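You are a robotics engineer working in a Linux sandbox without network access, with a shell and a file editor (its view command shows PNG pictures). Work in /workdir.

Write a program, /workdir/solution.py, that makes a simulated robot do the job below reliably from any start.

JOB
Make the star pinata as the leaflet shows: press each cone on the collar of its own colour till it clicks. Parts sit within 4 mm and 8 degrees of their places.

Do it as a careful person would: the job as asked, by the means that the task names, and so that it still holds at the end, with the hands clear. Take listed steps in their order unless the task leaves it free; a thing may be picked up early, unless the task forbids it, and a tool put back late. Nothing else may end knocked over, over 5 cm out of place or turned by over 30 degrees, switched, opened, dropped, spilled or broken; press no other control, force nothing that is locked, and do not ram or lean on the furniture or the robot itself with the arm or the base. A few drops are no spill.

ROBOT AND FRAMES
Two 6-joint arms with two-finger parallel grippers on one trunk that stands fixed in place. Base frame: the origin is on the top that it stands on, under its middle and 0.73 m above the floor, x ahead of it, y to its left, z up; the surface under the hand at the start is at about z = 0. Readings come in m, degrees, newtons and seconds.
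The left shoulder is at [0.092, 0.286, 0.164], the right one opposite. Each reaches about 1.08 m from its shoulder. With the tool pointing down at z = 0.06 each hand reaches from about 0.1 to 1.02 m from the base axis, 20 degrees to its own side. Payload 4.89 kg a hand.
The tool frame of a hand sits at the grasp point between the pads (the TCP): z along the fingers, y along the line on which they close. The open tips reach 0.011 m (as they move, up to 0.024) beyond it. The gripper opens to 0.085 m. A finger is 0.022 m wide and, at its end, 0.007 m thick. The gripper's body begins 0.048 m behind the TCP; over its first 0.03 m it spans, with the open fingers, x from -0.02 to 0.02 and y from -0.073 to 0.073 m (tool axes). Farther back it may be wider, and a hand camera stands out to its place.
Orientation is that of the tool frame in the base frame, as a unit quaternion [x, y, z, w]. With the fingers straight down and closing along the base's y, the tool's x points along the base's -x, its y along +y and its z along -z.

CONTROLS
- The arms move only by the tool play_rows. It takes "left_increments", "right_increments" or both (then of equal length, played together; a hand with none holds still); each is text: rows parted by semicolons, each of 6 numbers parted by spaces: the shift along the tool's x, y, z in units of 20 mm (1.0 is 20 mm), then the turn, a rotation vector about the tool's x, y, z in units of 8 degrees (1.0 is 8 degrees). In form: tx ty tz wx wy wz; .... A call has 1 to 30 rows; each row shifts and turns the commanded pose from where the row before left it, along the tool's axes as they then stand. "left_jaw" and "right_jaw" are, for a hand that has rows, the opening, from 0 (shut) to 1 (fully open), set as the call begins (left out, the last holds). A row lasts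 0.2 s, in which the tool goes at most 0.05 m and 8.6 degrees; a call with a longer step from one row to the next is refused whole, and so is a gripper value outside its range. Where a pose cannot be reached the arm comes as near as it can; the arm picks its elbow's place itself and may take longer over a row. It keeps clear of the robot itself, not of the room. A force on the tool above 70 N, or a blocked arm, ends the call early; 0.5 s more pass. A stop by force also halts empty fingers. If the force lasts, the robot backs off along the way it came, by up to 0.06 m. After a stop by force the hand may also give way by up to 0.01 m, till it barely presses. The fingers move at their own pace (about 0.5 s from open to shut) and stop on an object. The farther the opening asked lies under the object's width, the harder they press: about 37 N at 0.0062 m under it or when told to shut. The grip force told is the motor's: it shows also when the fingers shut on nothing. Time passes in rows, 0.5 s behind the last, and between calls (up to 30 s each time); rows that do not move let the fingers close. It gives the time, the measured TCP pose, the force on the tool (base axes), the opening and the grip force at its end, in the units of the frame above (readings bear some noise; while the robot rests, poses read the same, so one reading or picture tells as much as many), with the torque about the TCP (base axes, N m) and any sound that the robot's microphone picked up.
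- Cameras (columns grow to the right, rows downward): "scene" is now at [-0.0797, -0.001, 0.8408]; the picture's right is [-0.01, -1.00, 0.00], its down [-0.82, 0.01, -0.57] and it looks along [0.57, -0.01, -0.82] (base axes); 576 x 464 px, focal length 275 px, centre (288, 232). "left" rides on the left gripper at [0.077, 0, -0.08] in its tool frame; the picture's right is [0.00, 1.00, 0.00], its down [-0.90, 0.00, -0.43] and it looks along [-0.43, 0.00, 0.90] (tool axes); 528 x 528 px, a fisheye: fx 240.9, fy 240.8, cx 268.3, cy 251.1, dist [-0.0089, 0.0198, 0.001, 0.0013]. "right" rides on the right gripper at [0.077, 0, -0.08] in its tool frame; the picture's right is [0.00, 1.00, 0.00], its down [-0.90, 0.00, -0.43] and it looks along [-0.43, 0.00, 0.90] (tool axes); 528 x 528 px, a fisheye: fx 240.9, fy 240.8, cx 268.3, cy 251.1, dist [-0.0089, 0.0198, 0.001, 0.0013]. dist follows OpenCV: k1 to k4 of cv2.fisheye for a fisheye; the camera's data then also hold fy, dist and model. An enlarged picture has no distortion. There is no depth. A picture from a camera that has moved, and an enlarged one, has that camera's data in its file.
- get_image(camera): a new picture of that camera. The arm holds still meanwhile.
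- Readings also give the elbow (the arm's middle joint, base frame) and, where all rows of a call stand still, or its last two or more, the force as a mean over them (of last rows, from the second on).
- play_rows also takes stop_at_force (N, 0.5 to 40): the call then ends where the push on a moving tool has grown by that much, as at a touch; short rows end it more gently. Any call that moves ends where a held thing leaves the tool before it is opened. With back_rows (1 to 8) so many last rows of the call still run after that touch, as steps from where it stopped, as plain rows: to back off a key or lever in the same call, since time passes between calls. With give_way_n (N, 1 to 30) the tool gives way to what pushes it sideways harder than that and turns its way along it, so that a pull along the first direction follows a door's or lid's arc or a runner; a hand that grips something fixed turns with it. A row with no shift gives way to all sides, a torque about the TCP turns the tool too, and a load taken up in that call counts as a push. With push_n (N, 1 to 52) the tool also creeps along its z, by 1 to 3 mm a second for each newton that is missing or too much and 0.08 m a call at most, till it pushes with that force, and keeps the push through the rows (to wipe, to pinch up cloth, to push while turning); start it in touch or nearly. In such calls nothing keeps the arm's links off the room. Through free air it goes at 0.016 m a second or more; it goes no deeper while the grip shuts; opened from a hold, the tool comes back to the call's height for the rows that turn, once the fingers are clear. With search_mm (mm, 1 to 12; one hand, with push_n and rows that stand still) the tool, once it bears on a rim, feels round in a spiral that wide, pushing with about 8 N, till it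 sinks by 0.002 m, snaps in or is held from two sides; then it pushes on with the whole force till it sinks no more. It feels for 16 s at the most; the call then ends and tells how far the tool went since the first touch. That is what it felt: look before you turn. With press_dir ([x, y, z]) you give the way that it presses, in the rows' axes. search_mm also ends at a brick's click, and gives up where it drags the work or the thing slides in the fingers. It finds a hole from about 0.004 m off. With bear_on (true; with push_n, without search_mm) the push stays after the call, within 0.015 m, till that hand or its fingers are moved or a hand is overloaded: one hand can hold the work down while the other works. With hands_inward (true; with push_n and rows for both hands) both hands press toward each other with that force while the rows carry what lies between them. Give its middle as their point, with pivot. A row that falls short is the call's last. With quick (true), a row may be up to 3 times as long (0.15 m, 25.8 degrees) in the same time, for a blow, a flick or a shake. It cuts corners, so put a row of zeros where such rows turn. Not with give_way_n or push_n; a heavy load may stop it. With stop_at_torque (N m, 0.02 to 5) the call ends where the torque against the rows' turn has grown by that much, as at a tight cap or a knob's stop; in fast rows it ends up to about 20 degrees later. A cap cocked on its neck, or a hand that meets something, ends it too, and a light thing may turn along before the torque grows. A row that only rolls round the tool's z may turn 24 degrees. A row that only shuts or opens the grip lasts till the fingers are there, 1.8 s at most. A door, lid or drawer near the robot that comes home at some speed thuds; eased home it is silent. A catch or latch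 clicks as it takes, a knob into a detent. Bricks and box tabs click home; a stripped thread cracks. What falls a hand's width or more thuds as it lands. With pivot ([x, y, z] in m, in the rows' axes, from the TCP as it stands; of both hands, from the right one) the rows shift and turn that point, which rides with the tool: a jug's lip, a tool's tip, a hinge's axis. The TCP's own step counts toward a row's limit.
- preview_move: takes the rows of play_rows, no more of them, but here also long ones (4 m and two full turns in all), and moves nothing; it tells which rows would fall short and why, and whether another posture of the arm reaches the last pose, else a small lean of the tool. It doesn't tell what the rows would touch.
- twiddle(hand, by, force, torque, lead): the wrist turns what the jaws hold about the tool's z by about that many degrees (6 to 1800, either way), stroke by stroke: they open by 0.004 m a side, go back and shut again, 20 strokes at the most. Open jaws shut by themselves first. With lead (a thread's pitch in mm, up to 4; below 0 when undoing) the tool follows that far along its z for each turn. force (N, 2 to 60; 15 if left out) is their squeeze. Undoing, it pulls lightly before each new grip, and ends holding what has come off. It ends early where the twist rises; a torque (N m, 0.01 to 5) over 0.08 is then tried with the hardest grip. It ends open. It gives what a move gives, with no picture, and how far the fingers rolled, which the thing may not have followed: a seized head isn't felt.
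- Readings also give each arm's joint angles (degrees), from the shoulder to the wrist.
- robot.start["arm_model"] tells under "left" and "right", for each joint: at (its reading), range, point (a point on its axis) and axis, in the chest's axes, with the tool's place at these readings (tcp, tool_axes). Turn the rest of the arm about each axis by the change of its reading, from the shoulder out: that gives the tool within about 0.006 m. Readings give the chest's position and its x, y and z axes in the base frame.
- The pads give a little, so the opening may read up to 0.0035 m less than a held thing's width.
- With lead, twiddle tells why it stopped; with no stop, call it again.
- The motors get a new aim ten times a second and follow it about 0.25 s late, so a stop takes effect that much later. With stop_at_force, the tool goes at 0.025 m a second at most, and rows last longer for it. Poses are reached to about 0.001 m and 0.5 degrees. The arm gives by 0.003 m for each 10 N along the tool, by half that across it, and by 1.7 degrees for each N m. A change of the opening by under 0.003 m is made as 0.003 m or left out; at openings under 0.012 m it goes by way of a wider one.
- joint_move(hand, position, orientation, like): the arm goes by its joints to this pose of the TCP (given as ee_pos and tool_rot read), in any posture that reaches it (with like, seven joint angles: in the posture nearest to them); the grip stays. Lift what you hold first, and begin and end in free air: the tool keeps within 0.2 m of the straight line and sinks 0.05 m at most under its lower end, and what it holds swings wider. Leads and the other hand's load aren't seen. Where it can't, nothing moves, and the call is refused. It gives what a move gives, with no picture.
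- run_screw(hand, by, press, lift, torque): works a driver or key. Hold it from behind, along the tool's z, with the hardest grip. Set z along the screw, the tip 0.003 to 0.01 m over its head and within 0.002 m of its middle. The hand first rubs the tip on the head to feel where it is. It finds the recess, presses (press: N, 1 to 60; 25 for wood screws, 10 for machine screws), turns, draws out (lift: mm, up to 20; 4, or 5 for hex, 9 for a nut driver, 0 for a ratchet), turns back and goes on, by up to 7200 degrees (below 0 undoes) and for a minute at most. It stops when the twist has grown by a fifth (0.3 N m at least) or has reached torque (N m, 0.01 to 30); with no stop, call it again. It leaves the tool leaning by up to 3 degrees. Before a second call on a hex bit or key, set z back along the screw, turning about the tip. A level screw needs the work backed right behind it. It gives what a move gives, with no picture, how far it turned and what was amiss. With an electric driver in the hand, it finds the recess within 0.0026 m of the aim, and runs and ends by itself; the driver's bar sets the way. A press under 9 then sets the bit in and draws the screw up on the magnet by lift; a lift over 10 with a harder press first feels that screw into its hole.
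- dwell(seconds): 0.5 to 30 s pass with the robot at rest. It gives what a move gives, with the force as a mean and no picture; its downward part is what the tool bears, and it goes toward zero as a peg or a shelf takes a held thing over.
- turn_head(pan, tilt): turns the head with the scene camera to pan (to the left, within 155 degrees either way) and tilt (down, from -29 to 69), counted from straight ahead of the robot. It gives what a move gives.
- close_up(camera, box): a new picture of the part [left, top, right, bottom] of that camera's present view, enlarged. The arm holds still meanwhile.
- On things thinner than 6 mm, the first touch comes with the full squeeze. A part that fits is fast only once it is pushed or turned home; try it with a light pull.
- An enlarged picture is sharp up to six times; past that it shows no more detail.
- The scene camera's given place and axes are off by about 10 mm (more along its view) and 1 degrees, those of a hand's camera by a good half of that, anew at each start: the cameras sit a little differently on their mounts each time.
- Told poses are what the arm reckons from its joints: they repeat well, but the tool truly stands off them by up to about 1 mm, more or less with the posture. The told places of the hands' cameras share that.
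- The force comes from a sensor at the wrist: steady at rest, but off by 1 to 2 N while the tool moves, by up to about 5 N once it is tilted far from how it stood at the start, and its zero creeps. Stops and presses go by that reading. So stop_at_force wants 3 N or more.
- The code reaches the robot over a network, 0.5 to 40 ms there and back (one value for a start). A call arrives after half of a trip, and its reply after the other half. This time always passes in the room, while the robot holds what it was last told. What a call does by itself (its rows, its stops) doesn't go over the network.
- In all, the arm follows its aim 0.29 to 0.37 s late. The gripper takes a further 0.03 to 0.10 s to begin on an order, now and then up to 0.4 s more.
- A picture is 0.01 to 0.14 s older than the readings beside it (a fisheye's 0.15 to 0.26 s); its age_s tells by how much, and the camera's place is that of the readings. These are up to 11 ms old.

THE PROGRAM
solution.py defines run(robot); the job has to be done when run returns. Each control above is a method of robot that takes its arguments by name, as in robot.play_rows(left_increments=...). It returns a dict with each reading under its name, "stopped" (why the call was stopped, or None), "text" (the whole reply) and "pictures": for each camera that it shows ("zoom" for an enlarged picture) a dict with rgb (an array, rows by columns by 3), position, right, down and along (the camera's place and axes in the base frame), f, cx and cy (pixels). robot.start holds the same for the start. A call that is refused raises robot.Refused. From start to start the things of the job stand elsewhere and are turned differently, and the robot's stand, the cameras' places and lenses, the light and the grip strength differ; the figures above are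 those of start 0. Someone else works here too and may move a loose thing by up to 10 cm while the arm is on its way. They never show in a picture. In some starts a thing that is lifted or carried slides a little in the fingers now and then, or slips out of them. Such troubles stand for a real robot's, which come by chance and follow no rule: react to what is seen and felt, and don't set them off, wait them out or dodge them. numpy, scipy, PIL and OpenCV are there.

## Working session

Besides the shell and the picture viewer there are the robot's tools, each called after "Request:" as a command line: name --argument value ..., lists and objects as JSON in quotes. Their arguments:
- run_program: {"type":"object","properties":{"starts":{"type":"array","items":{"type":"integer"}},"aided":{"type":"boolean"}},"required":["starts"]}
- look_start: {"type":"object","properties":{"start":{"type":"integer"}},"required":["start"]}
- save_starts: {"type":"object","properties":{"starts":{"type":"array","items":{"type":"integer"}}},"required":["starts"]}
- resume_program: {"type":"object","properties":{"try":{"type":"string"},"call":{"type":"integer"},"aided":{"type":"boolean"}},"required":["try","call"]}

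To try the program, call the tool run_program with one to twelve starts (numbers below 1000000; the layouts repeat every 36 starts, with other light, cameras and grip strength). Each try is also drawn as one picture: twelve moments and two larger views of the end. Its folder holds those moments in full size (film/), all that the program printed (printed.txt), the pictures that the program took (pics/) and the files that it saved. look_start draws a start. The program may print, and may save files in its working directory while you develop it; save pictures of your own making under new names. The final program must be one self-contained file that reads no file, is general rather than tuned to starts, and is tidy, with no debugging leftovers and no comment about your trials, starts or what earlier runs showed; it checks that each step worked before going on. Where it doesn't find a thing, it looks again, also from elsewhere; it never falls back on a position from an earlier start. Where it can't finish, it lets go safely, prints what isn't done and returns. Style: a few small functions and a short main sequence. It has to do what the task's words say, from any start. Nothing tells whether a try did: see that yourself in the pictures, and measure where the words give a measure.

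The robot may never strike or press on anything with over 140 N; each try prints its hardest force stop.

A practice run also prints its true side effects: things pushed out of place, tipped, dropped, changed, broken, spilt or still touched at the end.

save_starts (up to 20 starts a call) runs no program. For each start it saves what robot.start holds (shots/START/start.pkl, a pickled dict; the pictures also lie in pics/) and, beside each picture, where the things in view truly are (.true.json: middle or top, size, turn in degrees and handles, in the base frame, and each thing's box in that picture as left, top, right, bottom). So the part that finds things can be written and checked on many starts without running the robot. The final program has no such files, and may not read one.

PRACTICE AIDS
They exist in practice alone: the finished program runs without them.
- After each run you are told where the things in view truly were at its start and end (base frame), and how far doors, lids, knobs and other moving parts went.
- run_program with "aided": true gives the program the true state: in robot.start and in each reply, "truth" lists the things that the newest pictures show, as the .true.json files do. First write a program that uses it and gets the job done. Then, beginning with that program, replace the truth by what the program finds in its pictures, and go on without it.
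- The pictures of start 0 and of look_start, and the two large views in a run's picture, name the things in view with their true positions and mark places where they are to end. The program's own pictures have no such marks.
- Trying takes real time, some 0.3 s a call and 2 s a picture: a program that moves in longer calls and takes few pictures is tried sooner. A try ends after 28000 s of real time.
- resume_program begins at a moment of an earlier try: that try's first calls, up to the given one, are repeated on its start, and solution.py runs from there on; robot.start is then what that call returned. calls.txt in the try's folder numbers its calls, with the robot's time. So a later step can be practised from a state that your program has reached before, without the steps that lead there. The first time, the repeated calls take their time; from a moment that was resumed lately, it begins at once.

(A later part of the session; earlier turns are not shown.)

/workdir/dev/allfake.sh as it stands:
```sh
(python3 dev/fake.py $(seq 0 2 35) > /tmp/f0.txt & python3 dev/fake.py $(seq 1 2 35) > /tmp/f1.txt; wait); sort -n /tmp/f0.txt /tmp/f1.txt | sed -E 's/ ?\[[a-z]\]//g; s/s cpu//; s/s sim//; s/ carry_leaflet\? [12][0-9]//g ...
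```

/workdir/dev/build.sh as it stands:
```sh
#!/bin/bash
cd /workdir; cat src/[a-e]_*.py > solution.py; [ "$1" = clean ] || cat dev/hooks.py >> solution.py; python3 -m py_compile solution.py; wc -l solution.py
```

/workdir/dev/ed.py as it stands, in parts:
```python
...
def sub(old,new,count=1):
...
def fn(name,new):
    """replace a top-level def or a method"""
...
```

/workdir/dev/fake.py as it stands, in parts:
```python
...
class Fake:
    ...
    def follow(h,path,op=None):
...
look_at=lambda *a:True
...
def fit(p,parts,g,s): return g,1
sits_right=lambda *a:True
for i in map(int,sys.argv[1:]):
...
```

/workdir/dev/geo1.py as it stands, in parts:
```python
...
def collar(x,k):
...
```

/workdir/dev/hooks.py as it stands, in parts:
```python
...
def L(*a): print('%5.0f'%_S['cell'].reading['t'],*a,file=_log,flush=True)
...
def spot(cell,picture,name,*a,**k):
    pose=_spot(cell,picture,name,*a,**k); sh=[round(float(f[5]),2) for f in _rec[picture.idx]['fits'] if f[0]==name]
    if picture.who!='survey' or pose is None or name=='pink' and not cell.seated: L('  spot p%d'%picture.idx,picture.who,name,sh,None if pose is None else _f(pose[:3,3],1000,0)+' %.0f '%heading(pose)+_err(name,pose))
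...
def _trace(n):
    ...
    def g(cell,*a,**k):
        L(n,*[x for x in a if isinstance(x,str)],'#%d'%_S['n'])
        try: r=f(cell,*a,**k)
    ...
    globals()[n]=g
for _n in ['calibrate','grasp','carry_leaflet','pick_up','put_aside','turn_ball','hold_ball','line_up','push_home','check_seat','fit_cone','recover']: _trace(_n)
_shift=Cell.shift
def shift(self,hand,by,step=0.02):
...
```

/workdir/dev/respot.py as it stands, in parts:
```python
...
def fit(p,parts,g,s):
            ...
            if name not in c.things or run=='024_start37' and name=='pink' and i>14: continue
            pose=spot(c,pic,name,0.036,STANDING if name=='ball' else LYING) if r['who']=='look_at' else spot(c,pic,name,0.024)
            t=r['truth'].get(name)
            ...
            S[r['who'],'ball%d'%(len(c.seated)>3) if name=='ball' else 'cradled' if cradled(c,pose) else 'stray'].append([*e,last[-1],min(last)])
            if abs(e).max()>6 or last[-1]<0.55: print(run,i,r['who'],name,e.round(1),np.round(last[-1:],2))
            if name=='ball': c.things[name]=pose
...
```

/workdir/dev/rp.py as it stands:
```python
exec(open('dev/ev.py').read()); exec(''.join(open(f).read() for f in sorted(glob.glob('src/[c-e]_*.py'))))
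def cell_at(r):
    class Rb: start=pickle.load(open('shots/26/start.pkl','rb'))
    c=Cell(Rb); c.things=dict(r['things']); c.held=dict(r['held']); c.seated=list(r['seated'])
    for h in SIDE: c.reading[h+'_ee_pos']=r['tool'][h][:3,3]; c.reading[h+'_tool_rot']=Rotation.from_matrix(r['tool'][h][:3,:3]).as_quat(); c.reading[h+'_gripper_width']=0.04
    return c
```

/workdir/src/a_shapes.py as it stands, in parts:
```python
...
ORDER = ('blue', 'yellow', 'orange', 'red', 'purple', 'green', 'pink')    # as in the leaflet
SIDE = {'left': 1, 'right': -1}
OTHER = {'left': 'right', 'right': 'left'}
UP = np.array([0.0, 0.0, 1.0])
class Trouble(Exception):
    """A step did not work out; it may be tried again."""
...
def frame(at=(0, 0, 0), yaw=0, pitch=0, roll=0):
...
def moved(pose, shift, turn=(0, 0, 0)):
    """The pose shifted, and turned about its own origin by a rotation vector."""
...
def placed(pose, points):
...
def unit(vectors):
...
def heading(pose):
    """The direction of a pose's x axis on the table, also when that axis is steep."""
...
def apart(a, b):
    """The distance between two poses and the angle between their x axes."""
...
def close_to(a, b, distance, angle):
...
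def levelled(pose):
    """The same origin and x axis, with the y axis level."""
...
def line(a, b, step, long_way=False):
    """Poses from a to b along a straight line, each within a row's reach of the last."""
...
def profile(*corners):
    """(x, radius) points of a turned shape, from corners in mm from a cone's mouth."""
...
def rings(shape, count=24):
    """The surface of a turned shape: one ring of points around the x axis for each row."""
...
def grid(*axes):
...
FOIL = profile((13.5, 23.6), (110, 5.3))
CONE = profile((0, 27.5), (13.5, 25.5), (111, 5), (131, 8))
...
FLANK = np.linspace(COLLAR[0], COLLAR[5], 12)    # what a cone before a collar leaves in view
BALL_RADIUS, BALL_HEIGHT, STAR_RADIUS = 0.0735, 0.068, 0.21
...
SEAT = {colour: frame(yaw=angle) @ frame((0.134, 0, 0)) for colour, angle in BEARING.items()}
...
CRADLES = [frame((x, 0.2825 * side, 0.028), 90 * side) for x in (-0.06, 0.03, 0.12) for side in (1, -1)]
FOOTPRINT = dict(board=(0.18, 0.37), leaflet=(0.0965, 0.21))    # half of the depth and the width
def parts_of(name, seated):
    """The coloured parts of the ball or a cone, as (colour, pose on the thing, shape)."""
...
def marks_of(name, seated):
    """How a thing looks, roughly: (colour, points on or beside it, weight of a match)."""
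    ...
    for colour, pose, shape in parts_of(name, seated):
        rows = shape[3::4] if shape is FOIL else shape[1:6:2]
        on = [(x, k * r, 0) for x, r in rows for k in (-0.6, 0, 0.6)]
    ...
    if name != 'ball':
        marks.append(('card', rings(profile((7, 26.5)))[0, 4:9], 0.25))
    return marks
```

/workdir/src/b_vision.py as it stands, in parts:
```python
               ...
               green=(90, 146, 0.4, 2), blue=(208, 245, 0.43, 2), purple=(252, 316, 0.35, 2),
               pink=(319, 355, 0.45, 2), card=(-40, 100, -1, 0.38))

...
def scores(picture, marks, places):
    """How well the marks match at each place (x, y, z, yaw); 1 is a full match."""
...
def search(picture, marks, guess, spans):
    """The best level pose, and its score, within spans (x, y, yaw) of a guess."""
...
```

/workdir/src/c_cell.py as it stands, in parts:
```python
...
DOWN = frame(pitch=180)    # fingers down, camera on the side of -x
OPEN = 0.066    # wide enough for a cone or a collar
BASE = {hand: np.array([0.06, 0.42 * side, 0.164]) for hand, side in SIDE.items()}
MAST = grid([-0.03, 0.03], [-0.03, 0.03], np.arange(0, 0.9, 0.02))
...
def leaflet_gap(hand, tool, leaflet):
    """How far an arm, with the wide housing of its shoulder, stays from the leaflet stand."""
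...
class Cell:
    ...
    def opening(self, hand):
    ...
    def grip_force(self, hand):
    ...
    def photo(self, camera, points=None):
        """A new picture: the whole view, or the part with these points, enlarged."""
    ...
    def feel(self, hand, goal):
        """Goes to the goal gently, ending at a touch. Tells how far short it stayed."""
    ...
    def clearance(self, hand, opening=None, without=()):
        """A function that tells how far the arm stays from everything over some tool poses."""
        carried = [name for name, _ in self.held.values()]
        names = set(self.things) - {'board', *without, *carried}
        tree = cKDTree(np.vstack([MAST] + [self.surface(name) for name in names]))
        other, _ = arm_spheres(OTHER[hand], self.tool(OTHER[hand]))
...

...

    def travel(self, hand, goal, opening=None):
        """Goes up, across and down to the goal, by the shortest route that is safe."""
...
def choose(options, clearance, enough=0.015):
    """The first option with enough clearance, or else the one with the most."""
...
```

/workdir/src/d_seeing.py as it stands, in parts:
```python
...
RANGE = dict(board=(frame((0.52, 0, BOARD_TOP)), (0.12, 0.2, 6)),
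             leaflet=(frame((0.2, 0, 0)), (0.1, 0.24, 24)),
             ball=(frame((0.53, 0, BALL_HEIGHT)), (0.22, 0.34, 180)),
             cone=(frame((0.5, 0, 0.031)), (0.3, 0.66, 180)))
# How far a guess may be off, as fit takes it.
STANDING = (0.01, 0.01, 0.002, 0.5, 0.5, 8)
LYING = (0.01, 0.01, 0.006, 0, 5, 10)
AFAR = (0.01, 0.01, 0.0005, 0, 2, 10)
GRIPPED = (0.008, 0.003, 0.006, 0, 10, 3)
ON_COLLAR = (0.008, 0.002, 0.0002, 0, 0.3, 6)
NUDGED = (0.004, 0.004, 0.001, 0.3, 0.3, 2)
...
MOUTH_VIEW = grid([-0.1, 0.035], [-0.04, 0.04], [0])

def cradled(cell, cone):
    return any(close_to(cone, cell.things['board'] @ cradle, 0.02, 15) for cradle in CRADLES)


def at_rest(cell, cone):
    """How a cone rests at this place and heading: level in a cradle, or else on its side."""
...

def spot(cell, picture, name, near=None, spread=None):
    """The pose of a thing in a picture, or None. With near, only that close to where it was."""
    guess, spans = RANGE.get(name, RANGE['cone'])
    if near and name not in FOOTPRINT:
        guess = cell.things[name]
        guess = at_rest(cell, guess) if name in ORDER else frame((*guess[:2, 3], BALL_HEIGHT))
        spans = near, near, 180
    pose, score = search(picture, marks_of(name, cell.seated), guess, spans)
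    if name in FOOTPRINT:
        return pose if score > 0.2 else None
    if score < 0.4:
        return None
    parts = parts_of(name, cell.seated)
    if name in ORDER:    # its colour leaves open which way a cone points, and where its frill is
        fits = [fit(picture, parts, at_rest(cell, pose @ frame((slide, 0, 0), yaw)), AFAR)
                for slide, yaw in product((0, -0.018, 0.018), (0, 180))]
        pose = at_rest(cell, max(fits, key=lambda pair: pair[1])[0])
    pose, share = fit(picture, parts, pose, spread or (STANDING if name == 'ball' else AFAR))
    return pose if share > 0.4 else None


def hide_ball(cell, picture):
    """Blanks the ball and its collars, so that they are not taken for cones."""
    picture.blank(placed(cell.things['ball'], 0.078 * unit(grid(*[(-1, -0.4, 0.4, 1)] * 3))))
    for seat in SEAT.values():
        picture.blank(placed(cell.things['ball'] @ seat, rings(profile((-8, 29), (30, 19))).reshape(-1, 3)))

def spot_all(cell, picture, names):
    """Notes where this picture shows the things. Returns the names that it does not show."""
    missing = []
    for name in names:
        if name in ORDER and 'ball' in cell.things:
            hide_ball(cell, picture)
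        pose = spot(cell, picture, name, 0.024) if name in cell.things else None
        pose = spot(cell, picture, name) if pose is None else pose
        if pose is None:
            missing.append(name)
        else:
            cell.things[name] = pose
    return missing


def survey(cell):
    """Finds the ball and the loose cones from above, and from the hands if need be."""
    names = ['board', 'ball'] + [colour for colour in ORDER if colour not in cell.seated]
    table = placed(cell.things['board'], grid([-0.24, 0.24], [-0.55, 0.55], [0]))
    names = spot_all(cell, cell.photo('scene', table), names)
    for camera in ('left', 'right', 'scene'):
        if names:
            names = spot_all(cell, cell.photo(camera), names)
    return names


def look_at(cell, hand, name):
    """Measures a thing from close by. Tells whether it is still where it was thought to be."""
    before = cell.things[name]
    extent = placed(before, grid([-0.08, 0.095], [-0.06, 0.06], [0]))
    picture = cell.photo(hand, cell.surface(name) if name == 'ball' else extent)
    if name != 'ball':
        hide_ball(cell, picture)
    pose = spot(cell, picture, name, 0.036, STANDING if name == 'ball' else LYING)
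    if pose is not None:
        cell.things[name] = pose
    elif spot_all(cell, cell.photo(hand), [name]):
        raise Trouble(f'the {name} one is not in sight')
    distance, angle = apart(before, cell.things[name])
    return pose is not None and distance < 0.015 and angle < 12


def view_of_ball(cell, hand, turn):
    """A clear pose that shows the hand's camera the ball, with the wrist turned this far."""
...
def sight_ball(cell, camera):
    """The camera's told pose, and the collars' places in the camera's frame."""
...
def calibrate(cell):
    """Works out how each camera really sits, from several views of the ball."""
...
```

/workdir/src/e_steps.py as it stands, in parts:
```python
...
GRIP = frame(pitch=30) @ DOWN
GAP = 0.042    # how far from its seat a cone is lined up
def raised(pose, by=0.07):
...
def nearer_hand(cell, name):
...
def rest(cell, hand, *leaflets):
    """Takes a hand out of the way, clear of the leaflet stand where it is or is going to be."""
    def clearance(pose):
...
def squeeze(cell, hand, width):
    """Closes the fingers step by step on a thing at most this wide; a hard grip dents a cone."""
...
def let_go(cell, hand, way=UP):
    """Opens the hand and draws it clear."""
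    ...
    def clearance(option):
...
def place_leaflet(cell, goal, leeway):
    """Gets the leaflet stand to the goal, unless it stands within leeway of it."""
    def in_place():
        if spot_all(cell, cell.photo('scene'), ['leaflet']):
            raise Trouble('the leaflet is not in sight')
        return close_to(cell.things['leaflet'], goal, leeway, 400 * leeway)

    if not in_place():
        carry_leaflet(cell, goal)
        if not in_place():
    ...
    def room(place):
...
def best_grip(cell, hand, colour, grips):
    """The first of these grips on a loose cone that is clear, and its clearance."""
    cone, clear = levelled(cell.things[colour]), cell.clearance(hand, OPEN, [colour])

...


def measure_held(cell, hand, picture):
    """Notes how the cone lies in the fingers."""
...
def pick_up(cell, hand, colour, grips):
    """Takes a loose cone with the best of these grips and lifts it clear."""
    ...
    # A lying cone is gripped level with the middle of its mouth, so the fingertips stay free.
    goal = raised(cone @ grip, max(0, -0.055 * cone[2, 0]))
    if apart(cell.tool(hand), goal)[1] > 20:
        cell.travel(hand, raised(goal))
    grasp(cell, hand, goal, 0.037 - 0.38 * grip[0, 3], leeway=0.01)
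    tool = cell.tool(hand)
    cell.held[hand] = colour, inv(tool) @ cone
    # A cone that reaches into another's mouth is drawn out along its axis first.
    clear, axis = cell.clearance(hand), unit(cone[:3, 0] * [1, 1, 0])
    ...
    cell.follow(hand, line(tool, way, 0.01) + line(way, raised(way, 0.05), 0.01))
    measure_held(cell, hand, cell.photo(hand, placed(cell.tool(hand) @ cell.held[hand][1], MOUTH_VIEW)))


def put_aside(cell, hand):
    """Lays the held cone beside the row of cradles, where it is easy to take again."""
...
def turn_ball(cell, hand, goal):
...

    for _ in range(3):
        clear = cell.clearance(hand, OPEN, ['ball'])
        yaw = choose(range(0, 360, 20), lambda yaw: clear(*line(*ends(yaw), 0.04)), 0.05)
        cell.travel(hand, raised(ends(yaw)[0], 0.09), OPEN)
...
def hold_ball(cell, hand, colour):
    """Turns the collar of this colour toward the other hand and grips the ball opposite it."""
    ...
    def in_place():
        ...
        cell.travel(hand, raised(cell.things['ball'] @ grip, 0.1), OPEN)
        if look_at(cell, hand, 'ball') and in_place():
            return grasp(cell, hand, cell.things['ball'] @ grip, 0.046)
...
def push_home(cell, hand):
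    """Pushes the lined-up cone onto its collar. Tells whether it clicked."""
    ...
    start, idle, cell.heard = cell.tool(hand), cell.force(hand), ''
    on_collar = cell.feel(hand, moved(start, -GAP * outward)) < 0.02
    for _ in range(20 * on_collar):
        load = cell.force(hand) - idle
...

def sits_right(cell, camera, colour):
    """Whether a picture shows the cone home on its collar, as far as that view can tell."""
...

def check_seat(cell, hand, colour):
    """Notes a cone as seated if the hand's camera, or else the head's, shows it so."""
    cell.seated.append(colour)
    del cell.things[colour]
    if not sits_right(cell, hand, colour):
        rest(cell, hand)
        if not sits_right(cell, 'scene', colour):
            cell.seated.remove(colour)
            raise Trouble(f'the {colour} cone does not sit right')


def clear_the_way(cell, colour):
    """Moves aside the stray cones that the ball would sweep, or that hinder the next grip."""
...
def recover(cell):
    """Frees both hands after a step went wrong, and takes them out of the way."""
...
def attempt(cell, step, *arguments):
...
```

```bash
cd /workdir && python3 - <<'E'
import sys; sys.path.insert(0,'/workdir/dev')
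from ed import *
fn('cradled','''
def cradled(cell, cone):
    poses = [inv(cell.things['board'] @ cradle) @ cone for cradle in CRADLES]
    return any((abs(np.r_[pose[:2, 3], heading(pose)]) < (0.03, 0.02, 15)).all() for pose in poses)
''')
fn('spot','''
def spot(cell, picture, name, near=None, spread=None):
    """The pose of a thing in a picture, or None. With near, only that close to where it was."""
    def merit(fitted):
        pose, share = fitted
        return share + scores(picture, marks, np.array([[*pose[:3, 3], heading(pose)]]))[0]

    guess, spans = RANGE.get(name, RANGE['cone'])
    if near and name not in FOOTPRINT:
        guess, spans = cell.things[name], (near, near, 180)
        guess = at_rest(cell, guess) if name in ORDER else frame((*guess[:2, 3], BALL_HEIGHT))
    marks = marks_of(name, cell.seated)
    pose, score = search(picture, marks, guess, spans)
    if name in FOOTPRINT:
        return pose if score > 0.2 else None
    if score < 0.4:
        return None
    parts = parts_of(name, cell.seated)
    if name in ORDER:    # its colour leaves open which way a cone points, and where its frill is
        guesses = [at_rest(cell, pose @ frame((slide, 0, 0), yaw))
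                   for slide, yaw in product((0, -0.018, 0.018), (0, 180))]
        pose = at_rest(cell, max((fit(picture, parts, guess, LYING) for guess in guesses), key=merit)[0])
    pose, share = fit(picture, parts, pose, spread or (LYING if name in ORDER else STANDING))
    return pose if share > 0.4 else None
''')
sub('''LYING = (0.01, 0.01, 0.006, 0, 5, 10)
AFAR = (0.01, 0.01, 0.0005, 0, 2, 10)
''','''LYING = (0.01, 0.01, 0.0005, 0, 2, 10)
''')
sub("    pose = spot(cell, picture, name, 0.036, STANDING if name == 'ball' else LYING)","    pose = spot(cell, picture, name, 0.036)")
sub("rows = shape[3::4] if shape is FOIL else shape[1:6:2]","rows = shape[1::4] if shape is FOIL else shape[1:6:2]")
sub("        marks.append(('card', rings(profile((7, 26.5)))[0, 4:9], 0.25))","        marks.append((name, rings(profile((7, 26.5)))[0, 4:9], -0.15))    # the white frill")
sub("pink=(319, 355, 0.45, 2), card=(-40, 100, -1, 0.38))","pink=(319, 355, 0.45, 2))")
s=open('dev/respot.py').read()
s=s.replace("spot(c,pic,name,0.036,STANDING if name=='ball' else LYING)","spot(c,pic,name,0.036)")
s=s.replace("if abs(e).max()>6 or last[-1]<0.55:","if abs(e).max()>(9 if r['who']=='survey' else 4.5) or last[-1]<0.5:")
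open('dev/respot.py','w').write(s)
E
(python3 dev/respot.py $(cd runs; ls -d 024*) > /tmp/r1.txt 2>&1 & python3 dev/respot.py $(cd runs; ls -d 018*) > /tmp/r2.txt 2>&1; wait); cut -c1-170 /tmp/r1.txt /tmp/r2.txt | tail -80
```

```text
024_start11 20 survey orange [  3.1 -19.6   1.6] [0.71]
024_start13 18 survey pink none [] moved 77
024_start17 48 look_at red [ -0.7  -1.1 -12.7] [0.96]
024_start17 49 look_at red [ -0.1  -1.8 -12.8] [0.94]
024_start38 18 survey red [-0.5 18.3  1.6] [0.74]
024_start38 24 survey red [ 0.1 18.2  1.5] [0.7]
024_start38 31 survey red [ 0.  18.6  1.6] [0.7]
024_start53 12 survey pink [-3.3  2.5  0.3] [0.49]
('survey', 'ball0') 57 mean [ 1.19  0.77 -0.72  0.86  0.86] sd [1.16 0.81 0.35] minshare 0.77 maxwrong 0.92
('survey', 'cradled') 296 mean [1.9  2.05 0.11 0.74 0.28] sd [2.1  3.18 0.51] minshare 0.59 maxwrong 0.43
('survey', 'stray') 88 mean [ 1.96 -2.06  1.1   0.79  0.26] sd [2.65 1.61 1.24] minshare 0.49 maxwrong 0.40
('look_at', 'ball0') 94 mean [ 0.12  0.04 -0.21  0.8   0.8 ] sd [0.76 0.75 0.42] minshare 0.62 maxwrong 0.89
('look_at', 'cradled') 78 mean [0.33 0.3  0.29 0.85 0.29] sd [0.7  0.74 0.49] minshare 0.72 maxwrong 0.37
('survey', 'ball1') 39 mean [ 0.82  0.92 -0.49  0.79  0.79] sd [1.14 0.94 0.15] minshare 0.73 maxwrong 0.84
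('look_at', 'ball1') 48 mean [-0.02 -0.56 -1.66  0.68  0.68] sd [0.73 0.77 0.83] minshare 0.51 maxwrong 0.79
('look_at', 'stray') 35 mean [-0.    0.64  0.53  0.92  0.29] sd [1.01 1.23 3.37] minshare 0.73 maxwrong 0.39
018_start17 52 survey pink none [0.29] moved 18
018_start17 53 survey pink none [] moved 18
018_start17 62 survey pink none [0.28] moved 16
018_start17 63 survey pink none [] moved 16
018_start17 88 survey pink [-21.2  -5.2   1.6] [0.45]
018_start17 98 survey pink [-20.5  -6.5   1.7] [0.45]
018_start19 14 survey pink [-11.6  18.3  -0.3] [0.43]
018_start22 57 look_at ball [ 1.6  0.2 -0.9] [0.48]
018_start7 19 survey red [ 3.7 23.   1.4] [0.67]
018_start7 27 survey red [ 3.4 23.   1.5] [0.71]
018_start7 36 survey red [ 3.5 23.1  1.5] [0.7]
018_start9 63 survey pink none [] moved 261
('survey', 'ball0') 49 mean [ 0.82  0.92 -0.68  0.86  0.86] sd [0.64 0.99 0.3 ] minshare 0.77 maxwrong 0.92
('survey', 'cradled') 258 mean [1.81 2.53 0.13 0.75 0.28] sd [1.63 3.51 0.48] minshare 0.54 maxwrong 0.46
('survey', 'stray') 96 mean [-1.34 -1.51  0.87  0.77  0.28] sd [3.73 3.15 0.76] minshare 0.43 maxwrong 0.45
('look_at', 'stray') 40 mean [0.05 0.09 0.46 0.88 0.28] sd [1.17 1.31 1.25] minshare 0.60 maxwrong 0.45
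('look_at', 'ball0') 87 mean [-0.16  0.21 -0.25  0.79  0.79] sd [0.73 0.74 0.44] minshare 0.63 maxwrong 0.88
('look_at', 'cradled') 70 mean [0.16 0.38 0.23 0.87 0.3 ] sd [0.77 0.74 0.39] minshare 0.75 maxwrong 0.36
('survey', 'ball1') 42 mean [ 0.32  0.74 -0.49  0.8   0.8 ] sd [0.78 1.04 0.14] minshare 0.74 maxwrong 0.86
('look_at', 'ball1') 52 mean [ 0.01 -0.59 -1.41  0.69  0.69] sd [0.7  0.9  0.88] minshare 0.48 maxwrong 0.79
```

```bash
cd /workdir && python3 - <<'E'
import sys; sys.path.insert(0,'/workdir/dev')
from ed import *
sub("cone=(frame((0.5, 0, 0.031)), (0.3, 0.66, 180)))","cone=(frame((0.51, 0.02, 0.031)), (0.25, 0.6, 180)))")
sub("    return pose if share > 0.4 else None\n","    return pose if share > (0.6 if name in ORDER and spans[0] > 0.05 else 0.4) else None\n")
fn('spot_all','''
def spot_all(cell, picture, names):
    """Notes where this picture shows the things. Returns the names that it does not show."""
    missing = []
    for name in names:
        if name in ORDER and 'ball' in cell.things:
            hide_ball(cell, picture)
        ranges = (0.024, 0.132) if name in cell.things and name not in FOOTPRINT else (None,)
        poses = (spot(cell, picture, name, near) for near in ranges)
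        pose = next((pose for pose in poses if pose is not None), None)
        if pose is None:
            missing.append(name)
        else:
            cell.things[name] = pose
    return missing
''')
fn('survey','''
def survey(cell):
    """Finds the ball and the loose cones; what was never seen is sought from all over the table."""
    names = ['board', 'ball'] + [colour for colour in ORDER if colour not in cell.seated]
    board = cell.things['board']
    names = spot_all(cell, cell.photo('scene', placed(board, grid([-0.24, 0.24], [-0.55, 0.55], [0]))), names)
    for camera in ('left', 'right', 'scene'):
        if names:
            names = spot_all(cell, cell.photo(camera), names)
    for hand, side in SIDE.items():
        lookouts = placed(board, grid([0.05, -0.13], [0.14 * side, 0.42 * side], [0]))
        for x, y, _ in lookouts:
            names, clear = [name for name in names if name not in cell.things], cell.clearance(hand)
            views = [frame((x, y, z), yaw * side) @ DOWN for z, yaw in product((0.22, 0.3), (90, 135, 45))]
            if names and max(map(clear, views)) > 0.015:
                cell.travel(hand, choose(views, clear, 0.03))
                names = spot_all(cell, cell.photo(hand), names)
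        if 'ball' in cell.things:
            rest(cell, hand)
''')
sub('''    elif spot_all(cell, cell.photo(hand), [name]):
        raise Trouble(f'the {name} one is not in sight')
    distance, angle = apart(before, cell.things[name])
    return pose is not None and distance < 0.015 and angle < 12
''','''    elif spot_all(cell, cell.photo(hand), [name]):
        del cell.things[name]
        raise Trouble(f'the {name} one is not in sight')
    return pose is not None and close_to(before, pose, 0.015, 12)
''')
E
grep -n "cell.things\['ball'\]" src/*.py | wc -l; sed -n '/^def get_ready/,$p' src/e_steps.py
```

```text
22
def get_ready(cell):
    """Finds everything and calibrates the cameras."""
    if spot_all(cell, cell.photo('scene'), ['board', 'leaflet']) or 'ball' in survey(cell):
        raise Trouble('the board, the leaflet or the ball is not in sight')
    calibrate(cell)
    rest(cell, 'right')
    spot_all(cell, cell.photo('scene'), ['board', 'leaflet'])


def recover(cell):
    """Frees both hands after a step went wrong, and takes them out of the way."""
    for hand in SIDE:
        if hand in cell.held and cell.grip_force(hand) > 5:
            put_aside(cell, hand)
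        elif cell.tool(hand)[2, 3] < 0.2 or cell.opening(hand) < 0.06:
            let_go(cell, hand)
    for hand in SIDE:
        rest(cell, hand)


def attempt(cell, step, *arguments):
    """Tries a step several times. Tells whether it worked."""
    for again in range(4):
        try:
            if again:
                recover(cell)
            step(cell, *arguments)
            return True
        except (Trouble, cell.robot.Refused) as trouble:
            print('Trouble:', trouble)
    return False


def run(robot):
    cell = Cell(robot)
    if attempt(cell, get_ready):
        home = cell.things['leaflet']
        attempt(cell, place_leaflet, place_for_leaflet(cell), 0.008)
        for colour in ORDER:
            if not attempt(cell, fit_cone, colour):
                break
        attempt(cell, recover)
        if not attempt(cell, place_leaflet, home, 0.025):
            print('Not done: the leaflet is not back in its place.')
    attempt(cell, recover)
    missing = [colour for colour in ORDER if colour not in cell.seated]
    print('Not done: ' + ', '.join(missing) if missing else 'The star is complete.')
```

```bash
cd /workdir && python3 - <<'E'
import sys; sys.path.insert(0,'/workdir/dev')
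from ed import *
fn('survey','''
def look_around(cell, names):
    """Seeks these things from above the whole table, with one hand after the other."""
    for hand, side in SIDE.items():
        for x, y, _ in placed(cell.things['board'], grid([0.05, -0.13], [0.14 * side, 0.42 * side], [0])):
            views = [frame((x, y, z), yaw * side) @ DOWN for z, yaw in product((0.3, 0.35), (90, 135, 45))]
            clear = cell.clearance(hand)
            if names and max(map(clear, views)) > 0.015:
                cell.travel(hand, choose(views, clear, 0.03))
                names = spot_all(cell, cell.photo(hand), names)
        rest(cell, hand)


def survey(cell):
    """Finds the board, the ball and the loose cones."""
    names = ['board', 'ball'] + [colour for colour in ORDER if colour not in cell.seated]
    table = placed(cell.things['board'], grid([-0.24, 0.24], [-0.55, 0.55], [0]))
    names = spot_all(cell, cell.photo('scene', table), names)
    for camera in ('left', 'right', 'scene'):
        if names:
            names = spot_all(cell, cell.photo(camera), names)
    if set(names) - set(cell.things):
        look_around(cell, [name for name in names if name not in cell.things])
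    if 'ball' not in cell.things:
        raise Trouble('the ball is nowhere to be seen')
''')
fn('rest','''
def rest(cell, hand, leaflet_goal=None):
    """Takes a hand out of the way, clear of the leaflet stand where it is and is going to be."""
    def clearance(pose):
        return min([clear(pose)] + [leaflet_gap(hand, pose, stand) + 0.005 for stand in stands])

    side, clear = SIDE[hand], cell.clearance(hand)
    stands = [stand for stand in (cell.things.get('leaflet'), leaflet_goal) if stand is not None]
    goal = choose([frame((x, y * side, 0.27), 90 * side) @ DOWN for y, x
                   in product((0.38, 0.34, 0.3, 0.26, 0.22), (0.54, 0.46, 0.6))], clearance, 0.025)
    if not close_to(cell.tool(hand), goal, 0.01, 5):
        cell.travel(hand, goal)
''')
sub('''OPEN = 0.066    # wide enough for a cone or a collar
''','''OPEN = 0.066    # wide enough for a collar, and to see a cone between the fingers
NARROW = 0.05    # just wide enough for a cone that was measured from close by
''')
fn('move','''
    def move(self, hand, goal, step=0.02, opening=None):
        self.follow(hand, line(self.tool(hand), goal, step), opening)
''')
fn('grasp','''
def grasp(cell, hand, grip, width, opening=None, leeway=0.004):
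    """Lowers the open hand to a grip and closes it on a thing of this width."""
    cell.move(hand, moved(grip, -0.04 * grip[:3, 2] if grip[2, 3] > 0.2 else 0.04 * UP), opening=opening)
    short = cell.feel(hand, grip)
    if short > leeway:
        raise Trouble(f'the {hand} hand met something')
    if short > 0.002:    # the fingertips reach farther as they close
        cell.shift(hand, 0.006 * UP)
    squeeze(cell, hand, width)
''')
sub("cell.clearance(hand, OPEN, [colour])","cell.clearance(hand, NARROW, [colour])")
sub('''    goal = raised(cone @ grip, max(0, -0.055 * cone[2, 0]))
''','''    goal = raised(cone @ grip, 0.001 + max(0, -0.055 * cone[2, 0]))
''')
sub('''    grasp(cell, hand, goal, 0.037 - 0.38 * grip[0, 3], leeway=0.01)
    tool = cell.tool(hand)
    cell.held[hand] = colour, inv(tool) @ cone
''','''    grasp(cell, hand, goal, 0.037 - 0.38 * grip[0, 3], NARROW, leeway=0.01)
    tool = cell.tool(hand)
    cell.held[hand] = colour, inv(tool) @ levelled(cell.things.pop(colour))
''')
sub('''    measure_held(cell, hand, cell.photo(hand, placed(cell.tool(hand) @ cell.held[hand][1], MOUTH_VIEW)))
''','''    if grip is GRIP:    # other grips hide the mouth from the camera
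        measure_held(cell, hand)
''')
fn('measure_held','''
def measure_held(cell, hand):
    """Notes how the cone lies in the fingers. Returns the picture, which shows its mouth."""
    colour, in_hand = cell.held[hand]
    cone = cell.tool(hand) @ in_hand
    picture = cell.photo(hand, placed(cone, MOUTH_VIEW))
    cone, share = fit(picture, parts_of(colour, ()), cone, GRIPPED)
    if share < 0.3:
        raise Trouble(f'the {colour} cone is not in the hand as it should be')
    cell.held[hand] = colour, inv(cell.tool(hand)) @ cone
    return picture
''')
sub('''        carried = [name for name, _ in self.held.values()]
        names = set(self.things) - {'board', *without, *carried}
''','''        names = set(self.things) - {'board', *without}
''')
fn('line_up','''
def facing_collar(cell, hand, colour):
    """The pose on the ball at which a cone is lined up; on top, rolled to where the arm has room."""
    def clearance(pose):
        tool = cell.things['ball'] @ pose @ GRIP
        return clear(tool, tool @ frame((0, 0, -0.07)))

    clear = cell.clearance(hand, None, ['ball', colour])
    rolls = range(0, 360, 15) if colour == 'pink' else [0]
    return choose([SEAT[colour] @ frame((GAP, 0, 0), roll=roll) for roll in rolls], clearance, 0.1)


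def line_up(cell, hand):
    """Brings the held cone before its collar, until a picture shows both on one axis."""
    colour = cell.held[hand][0]
    facing = facing_collar(cell, hand, colour)
    cell.travel(hand, cell.things['ball'] @ facing @ inv(cell.held[hand][1]))
    for _ in range(3):
        picture, parts = measure_held(cell, hand), [(colour, SEAT[colour], FLANK)]
        if colour == 'pink':    # its collar does not stand out against the ball; the side cones do
            picture, parts = cell.photo(hand), parts_of('ball', cell.seated)[:-1]
        ball, share = fit(picture, parts, cell.things['ball'], NUDGED)
        if share < 0.3:
            raise Trouble(f'the {colour} collar is not before the cone')
        cell.things['ball'] = ball
        goal = ball @ facing @ inv(cell.held[hand][1])
        lined_up = close_to(cell.tool(hand), goal, 0.004, 4)
        cell.move(hand, goal, 0.005)
        if lined_up:
            return
''')
fn('sits_right','''
def on_collar(cell, camera, colour, leeway=0.004):
    """Whether a picture shows the cone on its collar, as far as that view can tell."""
    ball = cell.things['ball']
    around = ball[:3, 3] + 0.11 * unit(grid(*[(-1, 0, 1)] * 3))
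    picture = cell.photo(camera, np.vstack([around, placed(ball @ SEAT[colour], rings(CONE)[-1])]))
    cell.things['ball'], _ = fit(picture, parts_of('ball', cell.seated), ball, STANDING)
    seat = cell.things['ball'] @ SEAT[colour]
    _, y, z = placed(inv(seat), picture.pose[:3, 3])
    seat = seat @ frame(roll=np.degrees(np.arctan2(-y, z)))
    cone, share = fit(picture, parts_of(colour, ()), seat, ON_COLLAR)
    return share > 0.4 and close_to(cone, seat, leeway, 8)
''')
fn('check_seat','''
def check_seat(cell, hand, colour):
    """Notes a cone as seated if it did not pop off, and the hand's or the head's camera shows it."""
    cell.seated.append(colour)
    if 'pop' in cell.heard or not on_collar(cell, hand, colour):
        rest(cell, hand)
        if 'pop' in cell.heard or not on_collar(cell, 'scene', colour):
            cell.seated.remove(colour)
            raise Trouble(f'the {colour} cone does not sit right')
''')
sub("    on_collar = cell.feel(hand, moved(start, -GAP * outward)) < 0.02\n    for _ in range(20 * on_collar):","    over_collar = cell.feel(hand, moved(start, -GAP * outward)) < 0.02\n    for _ in range(20 if over_collar else 0):")
fn('fit_cone','''
def take_from_top(cell, hand):
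    """Grips the pink cone where it has come to sit loosely on its collar."""
    cone = cell.things['ball'] @ facing_collar(cell, hand, 'pink') @ frame((0.004 - GAP, 0, 0))
    cell.things['pink'] = cone
    try:
        cell.travel(hand, raised(cone @ GRIP, 0.1), OPEN)
    finally:
        del cell.things['pink']
    grasp(cell, hand, cone @ GRIP, 0.037)
    cell.held[hand] = 'pink', inv(cell.tool(hand)) @ cone


def take_cone(cell, colour):
    """Gets a cone into one hand, with the ball ready for it. Returns that hand."""
    survey(cell)
    if colour in cell.things:
        clear_the_way(cell, colour)
        hand = nearer_hand(cell, colour)
        if colour != 'pink':
            hold_ball(cell, OTHER[hand], colour)
        pick_up(cell, hand, colour, [GRIP])
    elif colour == 'pink' and on_collar(cell, 'scene', colour, 0.015):
        hand = nearer_hand(cell, 'ball')
        take_from_top(cell, hand)
    else:
        raise Trouble(f'the {colour} cone is nowhere to be seen')
    return hand


def fit_cone(cell, colour):
    """Presses one cone onto its collar."""
    hand = take_cone(cell, colour)
    for _ in range(3):
        line_up(cell, hand)
        if push_home(cell, hand):
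            break
    else:
        raise Trouble(f'the {colour} cone does not click')
    let_go(cell, hand, UP if colour != 'pink' else -cell.tool(hand)[:3, 2])
    check_seat(cell, hand, colour)
    free_hands(cell)
''')
fn('get_ready','''
def get_ready(cell):
    """Finds everything and calibrates the cameras."""
    if spot_all(cell, cell.photo('scene'), ['board', 'leaflet']):
        raise Trouble('the board or the leaflet is not in sight')
    free_hands(cell)
    survey(cell)
    calibrate(cell)
    spot_all(cell, cell.photo('scene'), ['board', 'leaflet'])
''')
fn('recover','''
def free_hands(cell):
    """Has both hands lay down or let go of what they hold, and takes them out of the way."""
    for hand in SIDE:
        if hand in cell.held and cell.grip_force(hand) > 5:
            put_aside(cell, hand)
        elif hand in cell.held or cell.tool(hand)[2, 3] < 0.2 or cell.opening(hand) < 0.06:
            let_go(cell, hand)
    for hand in SIDE:
        rest(cell, hand)
''')
sub('''    for hand in SIDE:
        rest(cell, OTHER[hand])
        for turn in (-80, 0, 80):
            cell.travel(hand, view_of_ball(cell, hand, turn * SIDE[hand]), 0.085)
            sightings.append(sight_ball(cell, hand))
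''','''    for hand in SIDE:
        for turn in (-80, 0, 80):
            cell.travel(hand, view_of_ball(cell, hand, turn * SIDE[hand]), 0.085)
            sightings.append(sight_ball(cell, hand))
        rest(cell, hand)
''')
sub('''    def in_place():
        distance, angle = apart(cell.things['ball'], goal)
        return distance < 0.01 and angle < 4

    for _ in range(3):
        if not in_place():
''','''    for _ in range(3):
        if not close_to(cell.things['ball'], goal, 0.01, 4):
''')
sub("if look_at(cell, hand, 'ball') and in_place():","if look_at(cell, hand, 'ball') and close_to(cell.things['ball'], goal, 0.01, 4):")
s=open('src/e_steps.py').read()
s=s.replace("recover(cell)","free_hands(cell)").replace("attempt(cell, recover)","attempt(cell, free_hands)").replace("for again in range(4):","for again in range(6):")
open('src/e_steps.py','w').write(s)
h=open('dev/hooks.py').read()
h=h.replace("'fit_cone','recover']","'fit_cone','look_around','take_from_top']").replace("        L(n,*[x for x in a if isinstance(x,str)],'#%d'%_S['n'])","        L(n,*[x for x in a if isinstance(x,(str,list))],'#%d'%_S['n'])")
h=h.replace("sh=[round(float(f[5]),2) for f in _rec[picture.idx]['fits'] if f[0]==name]","sh=[round(float(f[5]),2) for f in _rec[picture.idx]['fits'] if f[0]==name][-1:]")
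open('dev/hooks.py','w').write(h)
f=open('dev/fake.py').read()
f=f.replace("sits_right=","on_collar=").replace("""        for hand in SIDE:
            rest(cell,OTHER[hand])
            for turn in (-80,0,80): cell.travel(hand,view_of_ball(cell,hand,turn*SIDE[hand]),0.085)
        rest(cell,'right'); home""","""        free_hands(cell)
        for hand in SIDE:
            for turn in (-80,0,80): cell.travel(hand,view_of_ball(cell,hand,turn*SIDE[hand]),0.085)
            rest(cell,hand)
        home""")
open('dev/fake.py','w').write(f)
E
dev/build.sh && time sh dev/allfake.sh | tr '|' '\n' | cut -c1-150
```

```text
1192 solution.py
0 8 478 L189>215 end 21,34 min 11 line_up
1 9 506 L227>220 end 20,117 min 12 line_up
2 8 498 L221>220 end 32,117 min 12 line_up
3 8 509 L170>215 end 49,28 min 11 line_up
4 6 442 L218>220 end 28,28 min 13 line_up
5 7 474 L213>220 end 28,28 min 13 line_up
6 8 494 L209>220 end 28,110 min 12 line_up
7 8 469 L192>215 end 24,24 min 10 rest
8 8 496 L205>220 pick_up:l 5/12 end 28,48 min 12 pick_up
9 8 491 L204>215 end 35,62 min 11 line_up
10 8 445 end 27,26 min 0 line_up
11 9 504 L192>215 end 25,24 min 11 line_up
12 8 503 place_for_leaflet? 6 L182>200 end 26,29 min 5 line_up
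13 6 434 place_for_leaflet? -0 pick_up? 1 end 33,33 min -6 line_up
14 8 494 L180>215 end 27,31 min 11 line_up
15 8 510 L179>215 end 28,28 min 11 line_up
16 7 506 place_for_leaflet? 6 L185>200 end 20,25 min 5 line_up
17 7 516 L173>215 pick_up:l 6/6 end 29,30 min 10 rest
18 8 505 L176>220 end 32,33 min 12 line_up
19 7 498 L208>215 end 22,81 min 11 line_up
20 5 422 end 31,40 min 11 pick_up
21 6 467 place_for_leaflet? -1 L185>180 end 28,42 min -1 line_up
22 5 427 end 20,21 min 0 squeeze
23 5 416 end 31,29 min 4 squeeze
24 6 476 L207>220 end 28,28 min 12 line_up
25 6 498 place_for_leaflet? 6 L181>200 end 38,20 min 5 line_up
26 6 440 end 28,22 min 7 pick_up
27 7 470 L196>220 carry_leaflet:l 5/16 rest:l 1/45 end 22,79 min 8 rest
28 5 440 place_for_leaflet? -3 end 33,33 min -6 line_up
29 6 468 L216>220 end 33,99 min -9 rest
30 7 497 L187>220 end 28,26 min 13 line_up
31 6 478 place_for_leaflet? 5 L209>200 end 28,28 min 5 line_up
32 7 511 place_for_leaflet? 6 L192>200 end 125,25 min 5 line_up
33 6 454 end 43,22 min 22 rest
34 6 477 L180>215 end 25,20 min 11 line_up
35 6 444 end 21,37 min 12 grasp
real	2m7.257s
user	4m6.299s
sys	0m0.356s
```

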